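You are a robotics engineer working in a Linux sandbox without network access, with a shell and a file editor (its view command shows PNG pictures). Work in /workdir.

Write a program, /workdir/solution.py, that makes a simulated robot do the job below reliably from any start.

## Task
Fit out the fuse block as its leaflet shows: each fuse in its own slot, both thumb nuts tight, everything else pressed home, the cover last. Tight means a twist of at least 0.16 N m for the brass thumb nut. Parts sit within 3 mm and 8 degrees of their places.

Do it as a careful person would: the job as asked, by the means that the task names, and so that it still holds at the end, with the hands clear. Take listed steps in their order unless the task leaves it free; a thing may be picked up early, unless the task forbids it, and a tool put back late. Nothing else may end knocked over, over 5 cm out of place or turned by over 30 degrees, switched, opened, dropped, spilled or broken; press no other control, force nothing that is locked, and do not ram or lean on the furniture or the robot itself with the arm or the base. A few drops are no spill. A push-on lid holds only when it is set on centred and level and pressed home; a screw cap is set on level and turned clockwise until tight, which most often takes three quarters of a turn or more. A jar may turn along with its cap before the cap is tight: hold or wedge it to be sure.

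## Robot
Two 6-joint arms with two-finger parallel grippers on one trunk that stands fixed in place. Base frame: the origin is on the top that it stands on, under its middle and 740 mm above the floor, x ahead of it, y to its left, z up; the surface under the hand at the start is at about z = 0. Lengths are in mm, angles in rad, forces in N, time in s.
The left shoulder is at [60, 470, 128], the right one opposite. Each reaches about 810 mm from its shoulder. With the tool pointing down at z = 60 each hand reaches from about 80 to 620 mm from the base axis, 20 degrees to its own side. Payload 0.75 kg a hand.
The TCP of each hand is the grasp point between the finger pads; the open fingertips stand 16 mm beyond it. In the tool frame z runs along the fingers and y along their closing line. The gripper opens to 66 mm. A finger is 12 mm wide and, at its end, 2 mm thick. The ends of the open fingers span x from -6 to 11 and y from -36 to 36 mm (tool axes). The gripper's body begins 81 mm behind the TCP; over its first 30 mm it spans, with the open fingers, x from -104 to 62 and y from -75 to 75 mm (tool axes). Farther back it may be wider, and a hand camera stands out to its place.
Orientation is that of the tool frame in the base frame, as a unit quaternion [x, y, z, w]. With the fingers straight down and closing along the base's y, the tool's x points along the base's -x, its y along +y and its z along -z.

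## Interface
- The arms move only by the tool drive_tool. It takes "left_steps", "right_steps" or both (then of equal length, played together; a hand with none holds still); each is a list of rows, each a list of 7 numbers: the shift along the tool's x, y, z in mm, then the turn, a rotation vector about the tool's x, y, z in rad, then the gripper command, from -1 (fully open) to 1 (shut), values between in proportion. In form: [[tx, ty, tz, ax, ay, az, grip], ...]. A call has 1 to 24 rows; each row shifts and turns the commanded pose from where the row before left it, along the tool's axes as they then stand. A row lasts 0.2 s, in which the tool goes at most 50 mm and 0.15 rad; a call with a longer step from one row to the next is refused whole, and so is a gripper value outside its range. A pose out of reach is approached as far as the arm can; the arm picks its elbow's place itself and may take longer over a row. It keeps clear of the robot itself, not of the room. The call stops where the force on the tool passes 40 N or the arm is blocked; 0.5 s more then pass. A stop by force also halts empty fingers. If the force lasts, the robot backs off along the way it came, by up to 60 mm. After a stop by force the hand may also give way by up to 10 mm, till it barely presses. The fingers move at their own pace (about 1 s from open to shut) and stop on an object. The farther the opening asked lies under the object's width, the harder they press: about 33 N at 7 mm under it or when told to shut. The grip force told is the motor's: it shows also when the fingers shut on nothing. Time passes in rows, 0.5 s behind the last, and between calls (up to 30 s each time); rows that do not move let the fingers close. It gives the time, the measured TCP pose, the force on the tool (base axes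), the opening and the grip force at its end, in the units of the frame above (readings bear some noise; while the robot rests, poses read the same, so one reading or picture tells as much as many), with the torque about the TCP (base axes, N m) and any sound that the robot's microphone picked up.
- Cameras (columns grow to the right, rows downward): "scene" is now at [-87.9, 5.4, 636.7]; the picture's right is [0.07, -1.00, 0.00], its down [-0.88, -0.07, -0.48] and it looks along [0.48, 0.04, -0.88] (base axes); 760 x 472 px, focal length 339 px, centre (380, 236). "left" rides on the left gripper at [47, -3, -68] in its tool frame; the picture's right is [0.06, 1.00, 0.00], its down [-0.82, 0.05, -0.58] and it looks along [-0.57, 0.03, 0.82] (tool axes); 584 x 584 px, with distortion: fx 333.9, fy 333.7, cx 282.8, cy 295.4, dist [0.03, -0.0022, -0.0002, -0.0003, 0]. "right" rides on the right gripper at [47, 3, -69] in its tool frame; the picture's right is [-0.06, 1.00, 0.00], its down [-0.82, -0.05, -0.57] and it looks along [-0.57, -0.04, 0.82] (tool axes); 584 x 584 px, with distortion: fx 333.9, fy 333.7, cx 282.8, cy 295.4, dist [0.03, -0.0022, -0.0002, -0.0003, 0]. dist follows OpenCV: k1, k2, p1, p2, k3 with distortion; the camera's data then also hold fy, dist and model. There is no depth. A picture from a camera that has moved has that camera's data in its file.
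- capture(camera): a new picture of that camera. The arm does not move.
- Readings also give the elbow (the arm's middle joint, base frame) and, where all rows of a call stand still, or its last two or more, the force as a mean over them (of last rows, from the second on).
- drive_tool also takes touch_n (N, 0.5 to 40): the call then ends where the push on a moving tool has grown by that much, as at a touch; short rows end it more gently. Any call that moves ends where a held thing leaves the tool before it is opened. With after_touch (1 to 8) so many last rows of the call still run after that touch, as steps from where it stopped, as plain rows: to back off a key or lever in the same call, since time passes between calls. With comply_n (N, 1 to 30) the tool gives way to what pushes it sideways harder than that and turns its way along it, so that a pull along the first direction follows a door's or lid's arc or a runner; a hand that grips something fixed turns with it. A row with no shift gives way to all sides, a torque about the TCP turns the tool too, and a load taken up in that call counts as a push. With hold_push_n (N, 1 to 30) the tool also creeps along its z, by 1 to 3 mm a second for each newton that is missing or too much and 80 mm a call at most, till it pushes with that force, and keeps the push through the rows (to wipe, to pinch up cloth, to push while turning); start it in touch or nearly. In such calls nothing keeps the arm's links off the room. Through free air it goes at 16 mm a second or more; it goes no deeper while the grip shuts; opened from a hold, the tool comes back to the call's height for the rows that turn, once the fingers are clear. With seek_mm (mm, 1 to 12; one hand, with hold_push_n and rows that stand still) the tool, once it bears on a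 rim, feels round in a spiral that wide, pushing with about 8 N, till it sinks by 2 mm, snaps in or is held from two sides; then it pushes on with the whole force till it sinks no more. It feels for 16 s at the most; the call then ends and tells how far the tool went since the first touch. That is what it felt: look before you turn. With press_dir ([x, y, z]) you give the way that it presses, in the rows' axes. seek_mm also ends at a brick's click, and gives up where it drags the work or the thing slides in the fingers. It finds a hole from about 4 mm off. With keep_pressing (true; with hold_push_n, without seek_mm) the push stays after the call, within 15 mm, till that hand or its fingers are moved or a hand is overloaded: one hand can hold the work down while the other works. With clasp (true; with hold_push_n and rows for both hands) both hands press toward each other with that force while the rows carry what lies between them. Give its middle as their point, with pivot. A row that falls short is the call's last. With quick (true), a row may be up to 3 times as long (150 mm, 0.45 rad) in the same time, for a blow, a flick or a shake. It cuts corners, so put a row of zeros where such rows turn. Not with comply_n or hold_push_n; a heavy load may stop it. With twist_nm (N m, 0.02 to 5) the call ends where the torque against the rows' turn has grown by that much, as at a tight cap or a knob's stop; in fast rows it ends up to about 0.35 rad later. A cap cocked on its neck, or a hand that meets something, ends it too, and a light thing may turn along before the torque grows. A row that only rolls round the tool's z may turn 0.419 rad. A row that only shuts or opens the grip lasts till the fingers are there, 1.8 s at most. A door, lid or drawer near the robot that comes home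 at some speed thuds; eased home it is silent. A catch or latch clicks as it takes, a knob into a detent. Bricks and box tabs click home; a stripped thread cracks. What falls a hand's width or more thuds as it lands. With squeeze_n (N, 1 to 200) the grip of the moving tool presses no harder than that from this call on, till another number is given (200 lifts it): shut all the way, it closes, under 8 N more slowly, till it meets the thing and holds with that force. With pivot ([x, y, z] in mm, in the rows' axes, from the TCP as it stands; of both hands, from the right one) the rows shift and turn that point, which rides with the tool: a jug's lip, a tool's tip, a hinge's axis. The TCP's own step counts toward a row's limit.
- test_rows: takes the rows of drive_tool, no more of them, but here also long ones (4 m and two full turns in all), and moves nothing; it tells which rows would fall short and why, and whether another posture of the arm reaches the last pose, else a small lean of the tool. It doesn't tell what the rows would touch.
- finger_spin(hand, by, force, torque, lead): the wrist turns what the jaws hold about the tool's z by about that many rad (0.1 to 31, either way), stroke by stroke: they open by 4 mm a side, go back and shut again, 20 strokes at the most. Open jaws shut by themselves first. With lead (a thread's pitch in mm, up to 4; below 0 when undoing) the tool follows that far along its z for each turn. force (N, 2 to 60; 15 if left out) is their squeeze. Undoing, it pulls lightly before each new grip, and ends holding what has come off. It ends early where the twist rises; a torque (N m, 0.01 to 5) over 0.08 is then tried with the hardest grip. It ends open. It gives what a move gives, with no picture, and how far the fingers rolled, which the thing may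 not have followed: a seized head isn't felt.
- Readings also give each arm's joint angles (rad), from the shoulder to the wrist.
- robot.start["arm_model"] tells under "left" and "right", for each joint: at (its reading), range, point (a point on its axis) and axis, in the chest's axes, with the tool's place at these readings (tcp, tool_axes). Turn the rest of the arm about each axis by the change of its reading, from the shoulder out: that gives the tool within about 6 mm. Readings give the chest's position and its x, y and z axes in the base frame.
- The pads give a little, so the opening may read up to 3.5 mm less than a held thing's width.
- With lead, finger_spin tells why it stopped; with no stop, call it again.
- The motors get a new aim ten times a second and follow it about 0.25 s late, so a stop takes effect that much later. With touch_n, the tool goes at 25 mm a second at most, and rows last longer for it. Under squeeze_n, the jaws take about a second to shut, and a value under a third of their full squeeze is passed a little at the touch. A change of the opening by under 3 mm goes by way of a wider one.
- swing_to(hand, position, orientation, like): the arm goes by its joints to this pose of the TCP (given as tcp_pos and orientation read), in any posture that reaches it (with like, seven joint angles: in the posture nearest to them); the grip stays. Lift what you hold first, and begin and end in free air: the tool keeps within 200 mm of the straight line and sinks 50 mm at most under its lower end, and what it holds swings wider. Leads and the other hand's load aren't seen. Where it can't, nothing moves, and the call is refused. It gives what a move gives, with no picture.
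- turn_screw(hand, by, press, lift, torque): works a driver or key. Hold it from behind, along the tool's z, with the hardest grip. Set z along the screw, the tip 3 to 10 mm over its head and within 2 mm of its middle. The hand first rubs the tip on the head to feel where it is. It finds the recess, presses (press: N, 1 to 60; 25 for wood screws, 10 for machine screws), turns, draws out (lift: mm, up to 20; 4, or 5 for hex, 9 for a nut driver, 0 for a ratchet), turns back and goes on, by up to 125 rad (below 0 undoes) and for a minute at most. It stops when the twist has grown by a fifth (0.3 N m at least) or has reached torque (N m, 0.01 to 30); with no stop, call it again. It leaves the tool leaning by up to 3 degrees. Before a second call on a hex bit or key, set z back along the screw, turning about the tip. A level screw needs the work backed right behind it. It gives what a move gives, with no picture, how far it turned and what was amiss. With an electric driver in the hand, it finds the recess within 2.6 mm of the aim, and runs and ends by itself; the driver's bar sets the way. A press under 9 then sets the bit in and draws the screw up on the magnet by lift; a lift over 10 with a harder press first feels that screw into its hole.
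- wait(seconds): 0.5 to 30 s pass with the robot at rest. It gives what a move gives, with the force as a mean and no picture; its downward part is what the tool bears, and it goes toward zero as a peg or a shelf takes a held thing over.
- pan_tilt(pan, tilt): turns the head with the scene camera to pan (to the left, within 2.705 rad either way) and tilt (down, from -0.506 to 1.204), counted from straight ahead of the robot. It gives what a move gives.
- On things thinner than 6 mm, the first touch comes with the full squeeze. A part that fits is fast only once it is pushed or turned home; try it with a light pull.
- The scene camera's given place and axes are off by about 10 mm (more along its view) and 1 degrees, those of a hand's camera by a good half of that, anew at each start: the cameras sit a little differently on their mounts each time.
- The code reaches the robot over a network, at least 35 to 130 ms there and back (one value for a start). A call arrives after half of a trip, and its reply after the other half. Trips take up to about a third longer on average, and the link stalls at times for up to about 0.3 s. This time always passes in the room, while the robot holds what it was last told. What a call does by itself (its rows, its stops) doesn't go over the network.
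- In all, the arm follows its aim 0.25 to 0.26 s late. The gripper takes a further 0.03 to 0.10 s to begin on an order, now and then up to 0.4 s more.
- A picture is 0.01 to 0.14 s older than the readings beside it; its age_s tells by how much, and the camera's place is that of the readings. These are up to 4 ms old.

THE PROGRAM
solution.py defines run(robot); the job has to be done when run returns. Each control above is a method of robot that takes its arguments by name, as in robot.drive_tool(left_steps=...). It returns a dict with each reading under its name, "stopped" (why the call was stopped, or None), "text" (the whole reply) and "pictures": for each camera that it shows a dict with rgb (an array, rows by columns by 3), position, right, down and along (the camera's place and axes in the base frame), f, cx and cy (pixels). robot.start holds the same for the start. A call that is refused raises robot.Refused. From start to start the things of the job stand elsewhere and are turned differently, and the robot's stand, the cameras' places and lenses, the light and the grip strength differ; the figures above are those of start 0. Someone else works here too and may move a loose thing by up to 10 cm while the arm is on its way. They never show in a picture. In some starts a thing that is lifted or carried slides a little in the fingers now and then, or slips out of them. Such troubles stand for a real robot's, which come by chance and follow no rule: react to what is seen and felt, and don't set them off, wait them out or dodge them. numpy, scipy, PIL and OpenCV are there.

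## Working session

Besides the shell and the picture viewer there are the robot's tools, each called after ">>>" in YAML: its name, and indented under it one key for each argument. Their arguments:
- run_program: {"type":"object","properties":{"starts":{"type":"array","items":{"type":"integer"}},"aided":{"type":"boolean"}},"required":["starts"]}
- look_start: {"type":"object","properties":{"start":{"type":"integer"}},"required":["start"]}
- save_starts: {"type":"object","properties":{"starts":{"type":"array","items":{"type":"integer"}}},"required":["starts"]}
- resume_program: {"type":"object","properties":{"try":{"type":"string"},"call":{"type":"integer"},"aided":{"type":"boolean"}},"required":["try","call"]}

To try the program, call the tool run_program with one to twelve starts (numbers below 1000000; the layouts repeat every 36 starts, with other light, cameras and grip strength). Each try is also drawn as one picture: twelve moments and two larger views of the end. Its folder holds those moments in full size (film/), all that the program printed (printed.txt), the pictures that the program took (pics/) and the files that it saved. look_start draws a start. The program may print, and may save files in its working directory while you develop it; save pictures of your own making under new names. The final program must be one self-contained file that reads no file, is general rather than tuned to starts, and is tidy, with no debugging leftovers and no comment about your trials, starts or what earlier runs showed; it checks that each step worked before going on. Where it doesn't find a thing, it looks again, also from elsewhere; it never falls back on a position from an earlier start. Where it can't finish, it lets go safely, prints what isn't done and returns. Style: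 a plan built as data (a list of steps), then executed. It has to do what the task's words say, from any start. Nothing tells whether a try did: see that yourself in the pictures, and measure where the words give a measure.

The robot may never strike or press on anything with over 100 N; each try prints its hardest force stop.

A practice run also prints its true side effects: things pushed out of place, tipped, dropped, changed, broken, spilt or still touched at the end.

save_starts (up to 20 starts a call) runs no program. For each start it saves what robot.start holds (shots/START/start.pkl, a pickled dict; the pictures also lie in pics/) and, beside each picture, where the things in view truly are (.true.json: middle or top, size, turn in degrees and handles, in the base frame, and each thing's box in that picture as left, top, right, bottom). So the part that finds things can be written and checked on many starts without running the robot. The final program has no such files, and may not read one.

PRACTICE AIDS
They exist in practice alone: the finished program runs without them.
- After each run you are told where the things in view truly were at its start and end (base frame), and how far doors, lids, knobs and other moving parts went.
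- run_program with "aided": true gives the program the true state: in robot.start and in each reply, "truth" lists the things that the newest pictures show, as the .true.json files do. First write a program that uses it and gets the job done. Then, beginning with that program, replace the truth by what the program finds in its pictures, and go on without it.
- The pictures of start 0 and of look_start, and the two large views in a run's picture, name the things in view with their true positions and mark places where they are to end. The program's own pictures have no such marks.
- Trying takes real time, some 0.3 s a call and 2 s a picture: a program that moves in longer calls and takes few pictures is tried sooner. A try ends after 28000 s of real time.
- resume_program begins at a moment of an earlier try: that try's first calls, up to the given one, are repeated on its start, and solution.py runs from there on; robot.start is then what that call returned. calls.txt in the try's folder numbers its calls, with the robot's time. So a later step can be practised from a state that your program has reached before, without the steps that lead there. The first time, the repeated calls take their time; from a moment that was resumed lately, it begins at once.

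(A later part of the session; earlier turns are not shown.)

```bash
cd /workdir; cat /tmp/e3.out | cut -c1-330
```

```text
0 [245.   4.] mai:r15/1.2>15/1.0 thu:r15/1.0>15/1.0 thu:r0/0.3>0/0.4 stu:r0/0.3>0/1.3 stu:r0/0.2>0/1.3 whi:l15/2.0Bl45/5.3>45/5.8 blu?:l45/16.9Bl45/5.3>45/5.8 gre:l0/0.9Bl45/5.3>45/5.8 ora:l0/1.3Bl45/5.3>45/5.7 yel:l0/0.4Bl45/5.6>45/5.7 red:l30/3.5Bl45/5.6>45/5.7 rel:l0/0.5>0/0.1 rel:l0/0.2>0/0.4 fla:l0/0.1>0/0.5 cov:r0/0.1>0/0.
1 [293.73 -45.51] mai:r0/0.6>0/0.4 thu:r0/1.1>0/0.4 thu:r0/0.1>0/0.4 stu:r15/1.2>15/1.9 stu:r0/0.4>0/1.3 whi:r0/0.1Bl45/5.3>45/5.7 blu:r15/1.1Bl45/5.3>45/5.7 gre:l0/0.5Bl45/5.3>45/5.7 ora:l15/1.2Tl0/0.1Bl45/5.3>45/5.7 yel:l0/2.4Bl45/5.6>45/5.7 red:l15/6.7Bl45/5.6>45/5.6 rel:l0/0.3>0/0.2 rel:l15/1.0>15/1.1 fla:l0/0.3Tr0/0.2>0/0.4
2 [294.91 -45.7 ] mai:r0/0.2>0/0.4 thu:r0/0.1>0/0.4 thu:r0/0.2>0/0.4 stu:r0/0.3>0/1.3 stu:r0/0.5>0/1.3 whi:l30/3.3Bl45/5.3>45/5.7 blu:l0/0.4Bl45/5.3>45/5.7 gre:l0/0.1Bl45/5.3>45/5.7 ora:l0/0.1Bl45/5.3>45/5.7 yel:r0/0.1Bl45/5.6>45/5.7 red:l0/0.2Bl45/5.6>45/5.6 rel:l0/0.2>0/0.2 rel:l0/0.1>0/0.5 fla:l15/1.1Tr0/0.1>0/0.4 cov:r0/0.1>
3 [195.  55.] mai:r0/0.5>0/0.4 thu:r0/0.5>0/0.4 thu:r0/0.2>0/0.4 stu:r0/0.2>0/1.3 stu:r0/0.1>0/1.3 whi:l0/0.8Bl45/5.4>45/6.0 blu:l15/2.4Bl45/5.4>45/6.0 gre:l0/1.3Bl45/5.4>45/5.9 ora:l0/0.2Bl45/5.4>45/5.8 yel:l0/0.2Bl45/5.8>45/6.0 red:l0/0.6Bl45/5.8>45/6.4 rel:l0/0.2>0/0.1 rel:l0/0.1>0/0.4 cov:r0/0.2>0/0.2 17
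4 [294.  55.] mai:r0/0.5>0/0.5 thu:r0/0.2>0/0.5 thu:r0/0.1>0/0.4 stu:r0/0.2>0/1.4 stu:r0/0.1>0/1.3 whi:l0/0.1Bl45/5.3>45/5.7 blu:l0/2.5Bl45/5.3>45/5.6 gre:l0/0.1Bl45/5.3>45/5.6 ora:l0/0.4Bl45/5.3>45/5.6 red:l0/0.5Bl45/5.6>45/5.7 rel:l15/1.2>15/0.7 rel:l0/0.3>0/0.4 fla:l15/3.3>0/0.5 cov:r15/0.7>15/0.7 16
5 [295. -44.] mai:r0/0.1>0/0.4 thu:r0/0.2>0/0.4 stu:r0/0.4>0/1.3 stu:r30/3.4>30/3.6 whi:l0/0.1Bl45/5.3>45/5.7 blu:l0/0.1Bl45/5.3>45/5.7 gre?:x ora:l0/0.5Bl45/5.3>45/5.7 yel:l15/1.3Bl45/5.6>45/5.7 red:l0/0.2Bl45/5.6>45/5.6 rel:l15/0.8>15/0.7 rel:l0/0.2>0/0.5 fla:l0/0.3Tr0/0.2>0/0.4 cov:r0/0.2>0/0.1 18
6 [294.75  55.03] mai:r15/4.4>0/0.5 thu:r0/0.2>0/0.5 thu:r0/0.2>0/0.4 stu:r0/0.4>0/1.4 stu:r0/0.1>0/1.3 whi:r0/0.5Tl0/0.1Bl45/5.3>45/5.7 blu:l0/0.4Bl45/5.3>45/5.6 gre:l0/2.4Bl45/5.3>45/5.6 ora:l0/0.4Bl45/5.3>45/5.6 yel:l0/0.4Bl45/5.6>45/5.6 red:l0/0.2Bl45/5.6>45/5.7 rel:l0/0.2>0/0.1 rel:l0/0.1>0/0.4 fla:l0/0.3>0/0.5 cov:r15/0.7>
7 [245. -96.] mai:r0/0.4>0/0.4 thu:r0/0.4>0/0.4 thu:r0/0.8>0/0.5 stu:r0/0.5>0/1.3 stu:r0/0.2>0/1.4 whi:l0/0.6Bl45/5.4>45/5.7 blu:l0/2.0Bl45/5.4>45/5.7 gre:l0/0.7Bl45/5.4>45/5.8 ora?:x yel?:r0/0.6Bl45/5.7>45/5.8 red:FAIL rel:l0/0.1>0/0.2 rel:r0/0.2>0/0.4 fla:r0/0.1>0/0.4 cov:r0/0.1>0/0.1 13
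8 [194. -95.] mai:r15/1.1>15/1.0 thu:r30/4.4>30/2.7 thu:r15/2.3>15/1.0 stu:r0/0.1>0/1.4 stu:r15/1.1>15/1.9 whi:r0/2.4Bl45/5.5>45/5.8 blu:r0/0.2Bl45/5.5>45/5.9 gre:l0/0.5Bl45/5.5>45/6.0 ora:l0/0.2Bl45/5.5>45/6.1 red:l30/3.6Bl45/5.8>45/6.1 rel:l0/0.4>0/0.2 fla:l0/0.2Tr0/0.2>0/0.4 cov:r0/0.2>0/0.1 16
9 [293. -47.] mai:r0/0.2>0/0.4 thu:r15/0.8>15/1.0 thu:r0/0.2>0/0.4 stu:r0/0.1>0/1.3 whi:l0/0.8Bl45/5.3>45/5.7 gre:l0/1.3Bl45/5.3>45/5.7 ora:l0/0.4Bl45/5.3>45/5.7 yel:l0/0.5Bl45/5.6>45/5.7 red:l0/0.5Bl45/5.6>45/5.6 rel:l0/0.2>0/0.2 rel:r0/0.6>0/0.5 fla:r0/0.2>0/0.4 cov:r0/0.2>0/0.1 14
10 [294.82 -44.36] mai:r0/0.6>0/0.4 thu:r0/0.2>0/0.4 thu:r0/0.2>0/0.4 stu:r0/0.8>0/1.3 stu:r0/0.2>0/1.3 whi:l0/0.2Bl45/5.3>45/5.7 blu:l0/0.2Bl45/5.3>45/5.7 gre:l0/1.5Bl45/5.3>45/5.7 ora:l0/0.3Bl45/5.3>45/5.7 yel:l0/0.7Bl45/5.6>45/5.7 red:l0/0.1Bl45/5.6>45/5.6 rel:l15/1.6>15/0.7 rel:l0/0.1>0/0.5 fla:l15/0.8Tr0/0.1>0/0.4 cov:r0/0.
11 [244.13 -93.96] mai:r0/0.4>0/0.4 thu:r0/0.6>0/0.4 thu:r15/2.2>15/1.0 stu:r0/0.1>0/1.3 stu:r0/0.4>0/1.4 whi:r0/1.5Bl45/5.4>45/5.7 blu:l0/0.2Bl45/5.4>45/5.7 gre:l15/2.1Br45/5.6>45/6.4 ora:r0/0.4Bl45/5.4>45/5.8 yel:r0/0.5Bl45/5.7>45/5.8 red:l0/0.3Bl45/5.7>45/5.8 rel:l0/0.5>0/0.2 rel:l0/0.2>0/0.7 fla:r0/0.4>0/0.4 cov:r0/0.1>0/0.1
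12 [294.  57.] mai:r0/1.4>0/0.5 thu:r0/0.5>0/0.5 thu:r0/0.3>0/0.4 stu:r0/0.4>0/1.4 stu:r0/0.4>0/1.3 blu:l0/1.3Bl45/5.3>45/5.6 gre:l0/0.5Bl45/5.3>45/5.6 ora:l0/0.1Bl45/5.3>45/5.6 yel:l0/0.3Bl45/5.6>45/5.6 red:l15/1.9Bl45/5.6>45/5.7 rel:l0/0.2>0/0.1 rel:l0/0.4>0/0.4 fla:l0/0.1>0/0.5 cov:r15/0.7>15/0.7 15
13 [294.23 -44.47] mai:r21/4.7>15/1.0 thu:r15/0.9>15/1.0 thu:r0/0.1>0/0.4 stu:r0/0.3>0/1.3 whi?:x blu:l0/0.5Bl45/5.3>45/5.7 gre:l0/0.4Bl45/5.3>45/5.7 ora:l15/1.7Bl45/5.3>45/5.7 yel:l0/1.6Bl45/5.6>45/5.7 red:l0/0.2Bl45/5.6>45/5.6 rel:l0/0.3>0/0.2 rel:l0/1.4>0/0.5 fla:l0/0.1Tr0/0.2>0/0.4 cov:r0/0.1>0/0.1 18
14 [296.  56.] mai:r15/1.5>15/1.0 thu:r0/0.3>0/0.5 thu:r0/0.2>0/0.4 stu:r0/0.1>0/1.4 stu:r0/0.3>0/1.3 whi:l0/0.1Bl45/5.3>45/5.7 blu:l0/0.4Bl45/5.3>45/5.6 gre:l0/0.4Bl45/5.3>45/5.6 ora:l0/0.2Bl45/5.3>45/5.6 yel?:l0/1.4Bl45/5.6>45/5.6 red:l0/0.3Bl45/5.6>45/5.7 rel:l0/0.1>0/0.1 rel:l0/0.4>0/0.4 fla:l0/0.2>0/0.5 cov:r15/0.7>15/0.8 1
15 [294. -44.] mai:r0/0.5>0/0.4 thu:r0/0.3>0/0.4 thu:r0/0.5>0/0.4 stu:r0/0.2>0/1.3 stu:r0/1.0>0/1.3 whi:l0/0.5Bl45/5.3>45/5.7 blu:l0/0.4Bl45/5.3>45/5.7 gre:l15/1.0Bl45/5.3>45/5.7 ora:r0/0.4Bl45/5.3>45/5.7 yel:l0/0.2Bl45/5.6>45/5.7 red:l30/4.8Bl45/5.6>45/5.6 rel:l0/0.2>0/0.2 rel:l0/0.1>0/0.5 fla:r0/0.2>0/0.4 cov:r0/0.1>0/0.1 17
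16 [244. -95.] mai:r0/0.5>0/0.4 thu:r15/1.0>15/1.0 thu:r30/2.9>30/2.7 stu:r15/2.2>15/1.9 stu:r15/2.4>15/1.9 whi?:r45/12.6Bl45/5.4>45/5.7 blu:l0/0.1Bl45/5.4>45/5.7 gre:l0/0.2Bl45/5.4>45/5.8 ora:l30/4.7Bl45/5.4>45/5.8 yel:r0/1.4Bl45/5.7>45/5.8 red:l0/0.5Bl45/5.7>45/5.8 rel:l0/0.1>0/0.2 rel:r0/0.3>0/0.4 fla:r0/0.4>0/0.4 cov:r0/0.1>
17 [244. -95.] mai:r0/0.4>0/0.4 thu:r0/0.4>0/0.4 thu:r0/0.4>0/0.5 stu:r0/0.1>0/1.3 stu:r0/0.5>0/1.4 whi:l0/1.4Bl45/5.4>45/5.7 blu?:x gre:l0/0.1Bl45/5.4>45/5.8 ora:l0/0.2Bl45/5.4>45/5.8 yel:r0/0.6Bl45/5.7>45/5.8 red:r0/0.2Bl45/5.7>45/5.8 rel:l0/0.2>0/0.2 rel:r0/0.1>0/0.4 fla:l0/0.1Tr0/0.1>0/0.4 cov:r0/0.2>0/0.1 18
18 [294.65  54.57] mai:r0/0.6>0/0.5 thu:l15/0.8>15/1.0 thu:r0/0.1>0/0.4 stu:r0/0.2>0/1.4 stu:r0/0.2>0/1.3 whi:l0/0.4Bl45/5.3>45/5.7 blu:l0/0.3Bl45/5.3>45/5.6 gre:l0/0.2Bl45/5.3>45/5.6 ora:l45/11.7>45/5.6 yel:l0/1.0Bl45/5.6>45/5.6 red:l0/0.4Bl45/5.6>45/5.7 rel:l0/0.6>0/0.1 rel:l0/0.1>0/0.4 fla:l0/0.1>0/0.5 cov:r15/0.7>15/0.7 18
19 [294.   7.] thu:r15/1.9>15/1.0 thu:r0/0.4>0/0.4 stu:r0/0.1>0/1.3 stu:r0/0.1>0/1.3 whi:l0/0.1Bl45/5.3>45/5.7 blu:l0/6.4Bl45/5.3>45/5.7 ora:l0/0.7Bl45/5.3>45/5.6 yel:l0/0.2Bl45/5.6>45/5.6 red:l0/0.1Bl45/5.6>45/5.6 rel:l0/0.1>0/0.1 rel:l0/0.4>0/0.5 fla:r15/3.3>0/0.5 cov:r0/0.1>0/0.2 15
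20 [294. -44.] mai:r0/0.1>0/0.4 thu:r15/0.8>15/1.0 thu:r0/0.2>0/0.4 stu:r0/0.1>0/1.3 stu:r0/0.1>0/1.3 whi:l0/0.2Bl45/5.3>45/5.7 blu:l0/0.4Bl45/5.3>45/5.7 gre:l0/0.5Bl45/5.3>45/5.7 ora:l0/0.1Bl45/5.3>45/5.7 yel:l0/0.1Bl45/5.6>45/5.7 red:l0/0.1Bl45/5.6>45/5.6 rel:l0/0.5>0/0.2 rel:l15/0.8>15/1.0 fla:l0/0.5Tr0/0.2>0/0.4 cov:r0/0.1>0
21 [244.61 106.46] mai:r0/0.1>0/0.5 thu:r0/0.2>0/0.5 thu:r15/1.2>15/1.0 stu:r15/0.7>15/1.9 stu:r0/0.4>0/1.4 whi:l0/0.5Bl45/5.5>45/5.7 blu:l0/0.2Bl45/5.5>45/5.7 gre?:l15/5.9Bl45/5.5>45/5.8 ora:l0/0.2Bl45/5.5>45/5.9 yel:l15/1.2Bl45/5.7>45/6.2 red?:x rel:l0/0.1>0/0.1 rel:l0/0.4>0/0.4 fla:l0/0.2>0/0.4 cov:r15/0.7>15/0.8 15
22 [295.  55.] mai:l0/0.2>0/0.5 stu:r0/0.2>0/1.4 stu:r0/0.4>0/1.3 whi:l15/0.7Bl45/5.3>45/5.7 gre:l0/0.2Bl45/5.3>45/5.6 ora:FAIL yel:l0/1.4Bl45/5.6>45/5.6 red:l0/0.4Bl45/5.6>45/5.7 rel:l0/0.4>0/0.1 rel:FAIL fla:l15/3.7>0/0.5 cov:r15/0.7>15/0.7 14
23 [294.  56.] mai:r0/0.3>0/0.5 thu:l0/0.1>0/0.5 thu:r0/0.2>0/0.4 stu:r0/0.2>0/1.4 stu:r0/0.1>0/1.3 whi:l0/0.2Bl45/5.3>45/5.7 blu:l0/1.4Bl45/5.3>45/5.6 gre:l0/0.2Bl45/5.3>45/5.6 ora:l0/0.4Bl45/5.3>45/5.6 yel:l0/0.5Bl45/5.6>45/5.6 red:l0/0.1Bl45/5.6>45/5.7 rel:l0/0.1>0/0.1 rel:l0/0.1>0/0.4 cov:r15/0.8>15/0.8 18
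24 [244.73 -95.42] mai:r0/0.4>0/0.4 thu:r0/0.4>0/0.4 stu:r0/0.2>0/1.3 stu:r15/1.0>15/1.9 whi:r0/0.2Bl45/5.4>45/5.7 blu:l0/1.3Bl45/5.4>45/5.7 gre:l0/1.4Bl45/5.4>45/5.8 ora:l0/0.4Bl45/5.4>45/5.8 yel:r0/0.4Bl45/5.7>45/5.8 red?:x rel:l0/0.2>0/0.2 rel:r0/0.3>0/0.4 fla:l0/0.1Tr0/0.1>0/0.4 cov:r0/0.2>0/0.1 17
25 [295. -45.] mai:r0/0.3>0/0.4 thu:r0/0.2>0/0.4 thu:r0/0.1>0/0.4 stu:r0/0.1>0/1.3 stu:r0/0.8>0/1.3 whi:r0/0.4Bl45/5.3>45/5.7 blu:l0/1.3Bl45/5.3>45/5.7 gre:r0/0.4Bl45/5.3>45/5.7 ora:l0/0.3Bl45/5.3>45/5.7 yel:l0/0.1Bl45/5.6>45/5.7 red:l0/1.4Bl45/5.6>45/5.6 rel:r0/0.4>0/0.2 rel:r0/0.5>0/0.5 fla:l0/0.2Tr0/0.2>0/0.4 cov:r0/0.2>0/0.1
26 [295. -46.] mai:r0/0.2>0/0.4 thu:r0/0.2>0/0.4 thu:r0/0.2>0/0.4 stu:r0/0.1>0/1.3 whi:l45/11.8>45/5.7 blu:r0/1.4Bl45/5.3>45/5.7 gre:l0/0.2Bl45/5.3>45/5.7 ora:l0/0.9Bl45/5.3>45/5.7 yel:l15/0.8Tl0/0.1Bl45/5.6>45/5.7 red:l0/0.2Bl45/5.6>45/5.6 rel:r15/1.0>15/0.8 rel:l15/1.1>15/1.1 fla:l15/1.9Tr0/0.1>0/0.4 cov:r0/0.1>0/0.1 20
27 [294.04   5.35] mai:r0/0.2>0/0.4 thu:r0/0.2>0/0.4 thu:r0/0.2>0/0.4 stu:r0/0.2>0/1.3 stu:r0/0.5>0/1.3 whi:l0/0.5Bl45/5.3>45/5.7 blu:l0/0.1Bl45/5.3>45/5.7 gre?:x ora:l0/0.5Bl45/5.3>45/5.6 yel:l0/1.3Bl45/5.6>45/5.6 rel:l0/0.3>0/0.1 rel:l0/1.2>0/0.5 fla:l0/0.2>0/0.5 cov:r0/0.2>0/0.2 14
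28 [293.66  54.17] mai:r0/0.8>0/0.5 thu:r0/0.4>0/0.5 thu:r0/0.2>0/0.4 stu:l15/2.0>15/1.9 stu:r0/0.1>0/1.3 whi:l0/0.4Bl45/5.3>45/5.7 gre:l0/0.4Bl45/5.3>45/5.6 yel:l0/0.7Bl45/5.6>45/5.6 rel:l0/0.1>0/0.1 rel:l0/0.1>0/0.4 fla:l0/0.2>0/0.5 cov:r15/0.7>15/0.7 11
29 [295. -45.] mai:r0/0.4>0/0.4 thu:r15/1.2>15/1.0 thu:r0/0.6>0/0.4 stu:r0/0.2>0/1.3 stu:r0/0.5>0/1.3 whi:r0/0.2Bl45/5.3>45/5.7 blu:l0/0.9Bl45/5.3>45/5.7 gre:l0/0.5Bl45/5.3>45/5.7 ora:l0/0.7Bl45/5.3>45/5.7 yel:l15/1.8Tl0/0.1Bl45/5.6>45/5.7 red:l0/1.4Bl45/5.6>45/5.6 rel:l0/0.2>0/0.2 rel:l0/0.1>0/0.5 fla:r15/3.3>0/0.4 cov:r0/0.1>0
30 [294. -46.] mai:r15/1.6>15/1.0 thu:r0/0.4>0/0.4 thu:r0/0.2>0/0.4 stu:r0/0.4>0/1.3 stu:r0/1.3>0/1.3 whi?:x blu:l0/1.6Bl45/5.3>45/5.7 gre:l0/0.5Bl45/5.3>45/5.7 ora:l0/1.3Bl45/5.3>45/5.7 red:FAIL rel:l15/1.1>15/0.7 rel:l0/0.4>0/0.5 fla:l0/0.2Tr0/0.2>0/0.4 cov:r0/0.1>0/0.1 13
31 [294.17 -44.73] mai:r0/0.5>0/0.4 thu:r15/1.9>15/1.0 thu:r0/0.2>0/0.4 stu:r0/0.2>0/1.3 stu:r0/0.1>0/1.3 whi?:x blu:l0/0.4Bl45/5.3>45/5.7 gre:l0/0.2Bl45/5.3>45/5.7 ora:r45/11.6>45/6.6 yel:FAIL red:l0/0.1Bl45/5.6>45/5.6 rel:l0/0.1>0/0.2 rel:l0/0.3>0/0.5 fla:l0/0.1Tr0/0.2>0/0.4 cov:r0/0.1>0/0.1 12
32 [296.08 -94.79] mai:r15/3.5>0/0.4 thu:r0/0.2>0/0.4 stu:r0/0.2>0/1.3 stu:r0/0.6>0/1.3 whi:l0/0.3Bl45/5.3>45/5.6 gre:l0/1.3Bl45/5.3>45/5.7 rel:r0/0.2>0/0.2 rel:l15/0.7>15/1.1 fla:l0/0.1Tr0/0.1>0/0.4 cov:r0/0.1>0/0.1 9
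33 [295.1  -43.98] mai:r15/1.3>15/1.0 thu:r0/0.2>0/0.4 thu:r15/1.2>15/1.0 stu:r0/0.4>0/1.3 stu:r0/0.3>0/1.3 whi:l30/3.7Bl45/5.3>45/5.7 blu:l0/0.4Bl45/5.3>45/5.7 gre:l0/2.4Bl45/5.3>45/5.7 ora:l0/0.4Bl45/5.3>45/5.7 yel:l0/0.1Bl45/5.6>45/5.7 red:l0/0.4Bl45/5.6>45/5.6 rel:l0/0.2>0/0.2 rel:l0/0.1>0/0.5 fla:r0/0.3>0/0.4 cov:r0/0.1>0/0
34 [245.   5.] mai:r0/0.2>0/0.4 thu:r0/0.2>0/0.4 thu:r0/1.1>0/0.4 stu:r15/0.7>15/1.9 stu:r0/0.7>0/1.3 whi:l0/0.4Bl45/5.3>45/5.8 blu:l0/0.6Bl45/5.3>45/5.8 gre:FAIL ora:l0/1.3Bl45/5.3>45/5.7 yel?:x red:l15/2.2Bl45/5.6>45/5.7 rel:l15/1.8>15/0.7 rel:l0/0.1>0/0.4 fla:r0/0.5>0/0.5 cov:r0/0.2>0/0.2 12
35 [294.35 -44.96] mai:r0/0.2>0/0.4 thu:r0/0.1>0/0.4 thu:r0/0.2>0/0.4 stu:r0/0.3>0/1.3 stu:r0/0.4>0/1.3 whi:l0/0.6Bl45/5.3>45/5.7 blu:l0/1.3Bl45/5.3>45/5.7 gre:r0/1.4Bl45/5.3>45/5.7 ora:l0/0.2Bl45/5.3>45/5.7 yel:l45/12.2>45/5.7 red:l0/0.1Bl45/5.6>45/5.6 rel:l0/0.2>0/0.2 rel:l0/0.1>0/0.5 fla:r0/0.2>0/0.4 cov:r0/0.2>0/0.1 16
```

```bash
cd /workdir; grep -v stroke runs/026_start3/out.txt | cut -c1-190 | head -150
```

```text
  12   22.4 calibrated left 5 5 True
  23   47.1 calibrated right 5 5 True
  23   47.1 block [193.15  54.76  40.  ] 0.438
  44   80.7 leaflet [432. 122.   0.]
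  44   80.7 rest [216. 354.   0.]
  44   80.7 covers [(array([ 308., -299.]), np.float64(0.52)), (array([ -58., -205.]), np.float64(0.18)), (array([ 704., -268.]), np.float64(0.18)), (array([180., -40.]), np.float64(0.27)), 
  44   80.7 ===== main fuse strip at (0, -73) cpu 30 real 139 MB 275
  44   80.7 look at main fuse strip [  22. -232.    0.] 0.65732056
  49  114.4 level main fuse strip [  21.94 -233.26   -0.94] 0.638
  49  114.4 plan main fuse strip 7 0.921
  49  114.4 pick right [  24.94 -232.16   20.5 ] z [ 0.  0. -1.] x [-0.94 -0.34 -0.  ] 32 0.486 [ 1.72 -0.09  2.44 -0.02  0.8   1.33]
  52  120.5 hover right [ 0.98 -0.25 -0.  ] -0.237 0.551
  55  124.9 down [-0.47  0.45 -0.13]
  57  126.8 shut [ 0.12 -0.75 -0.57] 16.8 33.7
  61  139.1 in hand 1.648 0.499
  61  139.1    truth main fuse strip [ 2.37  0.51 -1.26] 2 90.0
  61  139.1 block here [-0.98 -0.56 -0.51] [-0.11  0.17  0.08]
  61  139.1 insert right [-0. -0. -1.] 0.436 [ 1.29  0.43  1.38 -0.02  1.32 -1.89]
  64  143.0    over [ 0.04 -0.69 30.02] [-0.1   0.01 -0.08] [0.7, 1.5, -0.7] 16.8 
  65  144.8    21 [ 0.13 -0.78 27.68] [-0.56  0.01 -0.11] [-0.2, -0.1, 13.8] 16.8 
  66  154.1    seek [-3.22  0.79  1.98] [-2.36  2.97 -0.89] [-0.4, -0.1, -0.7] 16.8 
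  69  157.9 in hand -2.395 0.541
  69  157.9    truth main fuse strip [ 0.06  0.86 -0.46] 3 90.0
  69  157.9 block here [-0.85 -0.55 -0.73] [-0.14  0.26 -0.02]
  69  157.9 insert right [-0.  0. -1.] 0.436 [ 1.29  0.42  1.36 -0.01  1.34 -1.89]
  72  163.1    over [-0.13 -1.08 34.46] [-0.78  0.22  0.02] [0.4, 0.4, 0.4] 16.8 
  73  165.3    21 [-0.47 -1.83 28.99] [-0.85  0.34  0.11] [-0.7, -1.0, 6.4] 16.8 
  74  173.3    seek [1.54 0.51 1.72] [-2.02 -2.67  0.1 ] [0.1, 0.0, 0.6] 16.8 
  77  176.8 ===== thumb nut at (28, -73) cpu 32 real 217 MB 275
  77  176.8 look at thumb nut [324. -38.   0.] 0.8327547
  79  183.5 fell short right [ -1.72  -3.79 -20.67  -0.04   0.02   0.  ] [ 1.02  0.55  1.27 -0.02  1.08  0.83]
  83  188.0 level thumb nut [324.97 -37.9    0.41] 0.523
  83  188.0 free [326.85 -38.28   0.54] [ 0.14 -0.1   0.98] 0.574
  83  188.0 plan thumb nut 14 0.915
  83  188.0 pick right [321.88 -38.72  21.  ] z [-0. -0. -1.] x [ 0.97  0.26 -0.  ] 37 0.475 [ 1.03  0.65  1.3  -0.02  1.2  -2.41]
  86  194.7 hover right [0.15 0.24 0.  ] 0.0 0.553
  90  200.7 down [0.8  1.19 0.61]
  92  202.6 shut [-1.17  0.65  0.2 ] 22.4 33.2
  95  207.2 in hand -0.97 0.565
  95  207.2    truth brass thumb nut [2.22 0.48 0.89] 0 61.0
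  95  207.2 block here [-0.97 -0.27 -0.54] [ 0.01  0.04 -0.03]
  95  207.2 insert right [-0. -0. -1.] 0.44 [ 1.23  0.48  1.3  -0.02  1.37 -1.96]
  96  209.0    over [ 0.33 -0.51 22.75] [-0.09 -0.34  0.25] [0.0, 1.4, 1.3] 22.4 
  97  210.8    14 [ 0.01  0.29 14.69] [-0.04  0.02  0.03] [-0.1, -0.3, 0.3] 22.4 
  98  212.1    9 [0.14 0.17 9.6 ] [-0.06 -0.1   0.02] [1.2, 0.8, 0.8] 22.4 
  99  213.5    5 [-0.66  0.27  5.32] [-0.06 -0.08  0.  ] [-0.3, 0.2, -0.3] 22.4 
 100  214.9    0 [-0.2   0.29  0.85] [ 0.03  0.03 -0.  ] [-0.9, -1.9, 6.6] 22.4 
 106  222.3 block here [-0.91 -0.9  -0.23] [-0.02  0.16  0.02]
 272  484.8 ===== thumb nut at (-28, -73) cpu 35 real 511 MB 275
 272  484.8 look at thumb nut [ 156. -250.    0.] 0.76431245
 277  495.3 level thumb nut [ 156.56 -250.55   -0.71] 0.57
 277  495.3 free [ 158.22 -250.84   -0.37] [-0.06  0.16  0.99] 0.624
 277  495.3 plan thumb nut 9 0.895
 277  495.3 pick right [ 158.04 -247.71   21.  ] z [ 0.  0. -1.] x [-0.46 -0.89 -0.  ] 37 0.465 [ 1.16 -0.08  2.43 -0.02  0.8   0.03]
 280  500.9 hover right [-0.68 -0.99  0.  ] 0.0 0.503
 284  507.1 down [0.1  0.87 1.64]
 287  510.2 shut [ 0.56 -0.37 -0.3 ] 22.6 32.4
 289  517.0 fell short right [ -0.71  -3.52 -18.94  -0.05   0.01  -0.01] [ 1.35  0.42  1.41 -0.02  1.33 -1.84]
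 291  517.8 in hand 0.576 0.429
 291  517.8    truth brass thumb nut [ 1.26  0.6  -0.55] 2 22.0
 291  517.8 block here [-0.62 -0.59 -0.53] [-0.17  0.13  0.02]
 291  517.8 insert right [-0. -0. -1.] 0.43 [ 1.35  0.4   1.4  -0.02  1.33 -1.84]
 294  521.6    over [ 1.95 -0.2  23.22] [-0.18 -0.5  -0.04] [1.2, 1.6, 0.3] 22.6 
 295  523.4    14 [-0.5  -1.2  15.33] [-0.16 -0.34 -0.18] [-0.4, 3.1, 1.9] 22.6 
 296  525.0    9 [-0.49 -1.22  8.84] [-0.2  -0.18 -0.17] [1.3, 1.6, 2.2] 22.6 
 297  526.4    5 [-0.55 -1.41  5.78] [-0.18  0.12 -0.21] [0.4, 0.2, 1.1] 22.6 
 298  527.9    0 [ 0.13 -1.52  2.46] [-0.2   0.04 -0.21] [1.5, -3.7, 6.1] 22.5 
 300  545.5    seek [-0.1  -1.25 -0.48] [-1.09 -0.01 -1.03] [-0.4, -0.1, -1.9] 21.9 
 306  554.8 block here [-0.04 -0.53 -0.22] [-0.02  0.14 -0.1 ]
 490  833.9 ===== stud boot at (28, -73) cpu 38 real 913 MB 275
 490  833.9 look at stud boot [ 100. -154.    0.] 0.7432645
 494  839.7 level stud boot [  97.19 -150.42    1.19] 0.731
 494  839.7 plan stud boot 14 1.533
 494  839.7 pick right [  97.39 -147.23   21.  ] z [ 0.  0. -1.] x [-0.06 -1.   -0.  ] 29 0.196 [ 1.46  0.15  2.14 -0.02  0.87 -0.09]
 497  843.7 hover right [0.21 0.07 0.  ] 0.0 0.621
 501  850.1 down [0.95 1.11 1.44]
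 503  852.1 shut [1.91 0.15 1.19] 14.0 33.2
 506  859.9 fell short right [  0.22  -4.31 -20.32  -0.04   0.01  -0.01] [ 1.22  0.46  1.33 -0.02  1.36  2.22]
 508  860.7 in hand 1.151 0.583
 508  860.7    truth red stud boot [ 1.28  0.35 -1.18] 2 -107.0
 508  860.7 block not sighted
 508  860.7 insert right [ 0. -0. -1.] 1.336 [ 1.22  0.45  1.32 -0.02  1.36  2.21]
 509  862.6    over [-0.78 -0.38 16.64] [-0.08  0.27  0.25] [-0.2, 0.1, 0.4] 14.0 
 510  864.6    6 [ 0.5  -0.3   5.69] [-0.23  0.08  0.13] [-0.5, -0.1, 1.0] 14.0 
 511  865.8    3 [ 0.03 -0.7   4.29] [-0.27  0.12  0.13] [-0.6, -1.2, 0.6] 14.0 
 512  867.1    0 [ 0.35 -0.54  2.89] [-0.2   0.11  0.21] [-1.3, -1.0, 6.8] 14.0 
 513  869.0    seek [ 0.84 -0.79  1.73] [-0.37  0.25  0.14] [-0.6, -1.8, 4.7] 14.0 snap
 516  872.5 ===== stud boot at (-28, -73) cpu 39 real 965 MB 275
 516  872.5 look at stud boot [ 72. -94.   0.] 0.8578648
 520  881.0 level stud boot [ 71.99 -92.92   1.61] 0.741
 520  881.0 plan stud boot 12 1.467
 520  881.0 pick right [ 75.18 -93.19  21.  ] z [ 0. -0. -1.] x [-1.    0.09 -0.  ] 29 0.139 [ 1.53  0.28  1.93 -0.02  0.94  1.58]
 523  883.9 hover right [ 0.44 -0.1   0.  ] 0.0 0.653
 527  890.5 down [1.35 1.01 2.09]
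 530  893.4 shut [ 0.37 -1.77  0.99] 13.8 33.1
 532  897.6 fell short right [ -1.03  -2.51 -19.33  -0.04   0.02  -0.  ] [ 1.33  0.42  1.41 -0.02  1.33  1.81]
 534  898.4 in hand 0.263 0.525
 534  898.4    truth red stud boot [ 1.84  0.77 -0.89] 1 -164.0
 534  898.4 block here [-0.1  -0.73 -0.33] [ 0.12 -0.16  0.07]
 534  898.4 insert right [ 0. -0. -1.] 1.328 [ 1.34  0.4   1.4  -0.02  1.33  1.81]
 536  901.2    over [ 0.53 -0.41 14.29] [-0.11 -0.15 -0.17] [0.1, -1.7, -0.2] 13.8 
 537  903.0    6 [-0.5  -0.27  7.21] [ 0.21 -0.25 -0.05] [-1.0, 0.2, 0.9] 13.8 
 538  904.4    3 [-0.38 -0.3   2.94] [0.05 0.07 0.04] [0.5, 2.0, 0.7] 13.8 
 539  905.5    0 [-0.51 -0.22  2.42] [0.12 0.14 0.05] [-0.5, 0.6, 9.1] 13.8 
 540  909.0    seek [-0.11 -0.67  1.47] [-0.05  0.5   0.07] [1.0, -0.3, -3.3] 13.8 snap
 541  910.0 HEARD pop
 543  912.5 ===== white fuse at (-24, -39) cpu 40 real 1015 MB 275
 543  912.5 look at white fuse [264. 530.   0.] 0.74194217
 548  922.0 level white fuse [280.02 524.92   5.53] 0.585
 548  922.0 free [279.87 524.59   6.79] [-0.09  0.99 -0.13] 0.623
 548  922.0 plan white fuse 8 15.716
 548  922.0 pick left [268.21 528.36  17.5 ] z [ 0.  0. -1.] x [-0.96  0.28 -0.  ] 33 0.921 [-0.26 -0.15  2.54 -0.03  0.74 -0.59]
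 551  929.5 hover left [ 0.59 -0.21  0.  ] 0.465 0.612
 554  933.9 down [-0.59  0.25  0.98]
 556  935.9 shut [0.01 1.52 1.87] 17.9 32.9
 557  937.4 put left [214.9   87.93  43.  ] 0.117
 564  948.7 level white fuse [214.27  89.85  42.96] 0.643
 564  948.7 plan white fuse 20 11.69
 564  948.7 pick left [214.01 112.63  58.39] z [ 0.01 -0.71 -0.71] x [-0.01  0.71 -0.71] 33 5.456 [ 0.97  0.04  2.4   1.48  0.39 -1.99]
 567  953.9 hover left [ 0.48 -8.33  0.  ] -1.915 0.428
 567  953.9 SETBACK the white fuse is not where it was seen
 568  955.7 look at white fuse [214.11 103.84   0.  ] 1
 572  962.3 level white fuse [214.77  90.61  43.75] 0.589
 572  962.3 free [214.74  90.65  43.33] [-0.11  0.99  0.03] 0.64
 572  962.3 plan white fuse 20 11.73
 572  962.3 pick left [214.49 117.92  53.94] z [ 0.01 -0.71 -0.71] x [ 0.01 -0.71  0.71] 33 5.486 [0.96 0.05 2.41 1.52 0.4  1.09]
 576  975.5 hover left [ 0.79 -1.14  0.  ] 1.342 0.555
 579  980.0 down [-0.03  0.84  1.05]
 581  981.7 shut [-1.95  3.8   4.28] 17.8 33.0
 585  990.0 in hand -0.643 0.412
 585  990.0    truth white fuse [0.92 0.14 1.2 ] 1 -90.0
 585  990.0 block here [1.06 0.31 0.29] [ 0.32 -0.14  0.08]
 585  990.0 insert left [ 0.01 -0.71 -0.71] 6.22 [ 1.24  0.11  2.16  1.09  0.24 -1.39]
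 588  994.2    over [ 0.6  -1.08  9.87] [-0.34  0.02  0.1 ] [-0.6, 0.7, -0.4] 17.8 
 589  995.6    6 [ 1.33 -1.29  6.12] [-0.01 -0.08 -0.02] [0.2, -0.3, 2.5] 17.8 
 590  998.9    seek [-0.09  3.3  -2.01] [ 2.55  0.48 -0.52] [1.1, -1.6, 1.3] 17.8 snap
 593 1002.4 ===== blue fuse at (-24, -16) cpu 50 real 1104 MB 275
 593 1002.4 look at blue fuse [190. 544.   0.] 0.311691
 598 1012.7 level blue fuse [205.94 539.24   3.45] 0.451
 598 1012.7 free [205.7  539.31   4.4 ] [ 0.12  0.99 -0.11] 0.472
 598 1012.7 plan blue fuse 5 18.659
 598 1012.7 pick left [197.25 541.22  17.44] z [-0.25  0.06 -0.97] x [-0.94  0.21  0.26] 33 3.356 [-0.29 -0.19  2.61 -0.2   0.94 -0.46]
 601 1022.2 hover left [0.13 0.23 0.  ] -0.26 0.633
 605 1028.4 down [ 0.43 -1.99  0.54]
 607 1030.3 shut [ 0.75 -1.47  2.59] 17.7 32.7
 608 1031.9 put left [214.9   87.93  43.  ] 0.692
 609 1036.6 fell short left [ 15.36   4.88 -21.22   0.05   0.02   0.04] [ 1.24  0.42  1.53 -0.12  1.43 -0.35]
 616 1044.2 level blue fuse [214.62  88.04  45.14] 0.726
 616 1044.2 plan blue fuse 20 11.613
 616 1044.2 pick left [214.44 115.35  53.94] z [ 0.   -0.71 -0.71] x [ 0.   -0.71  0.71] 33 5.471 [0.96 0.05 2.41 1.51 0.4  1.1 ]
```

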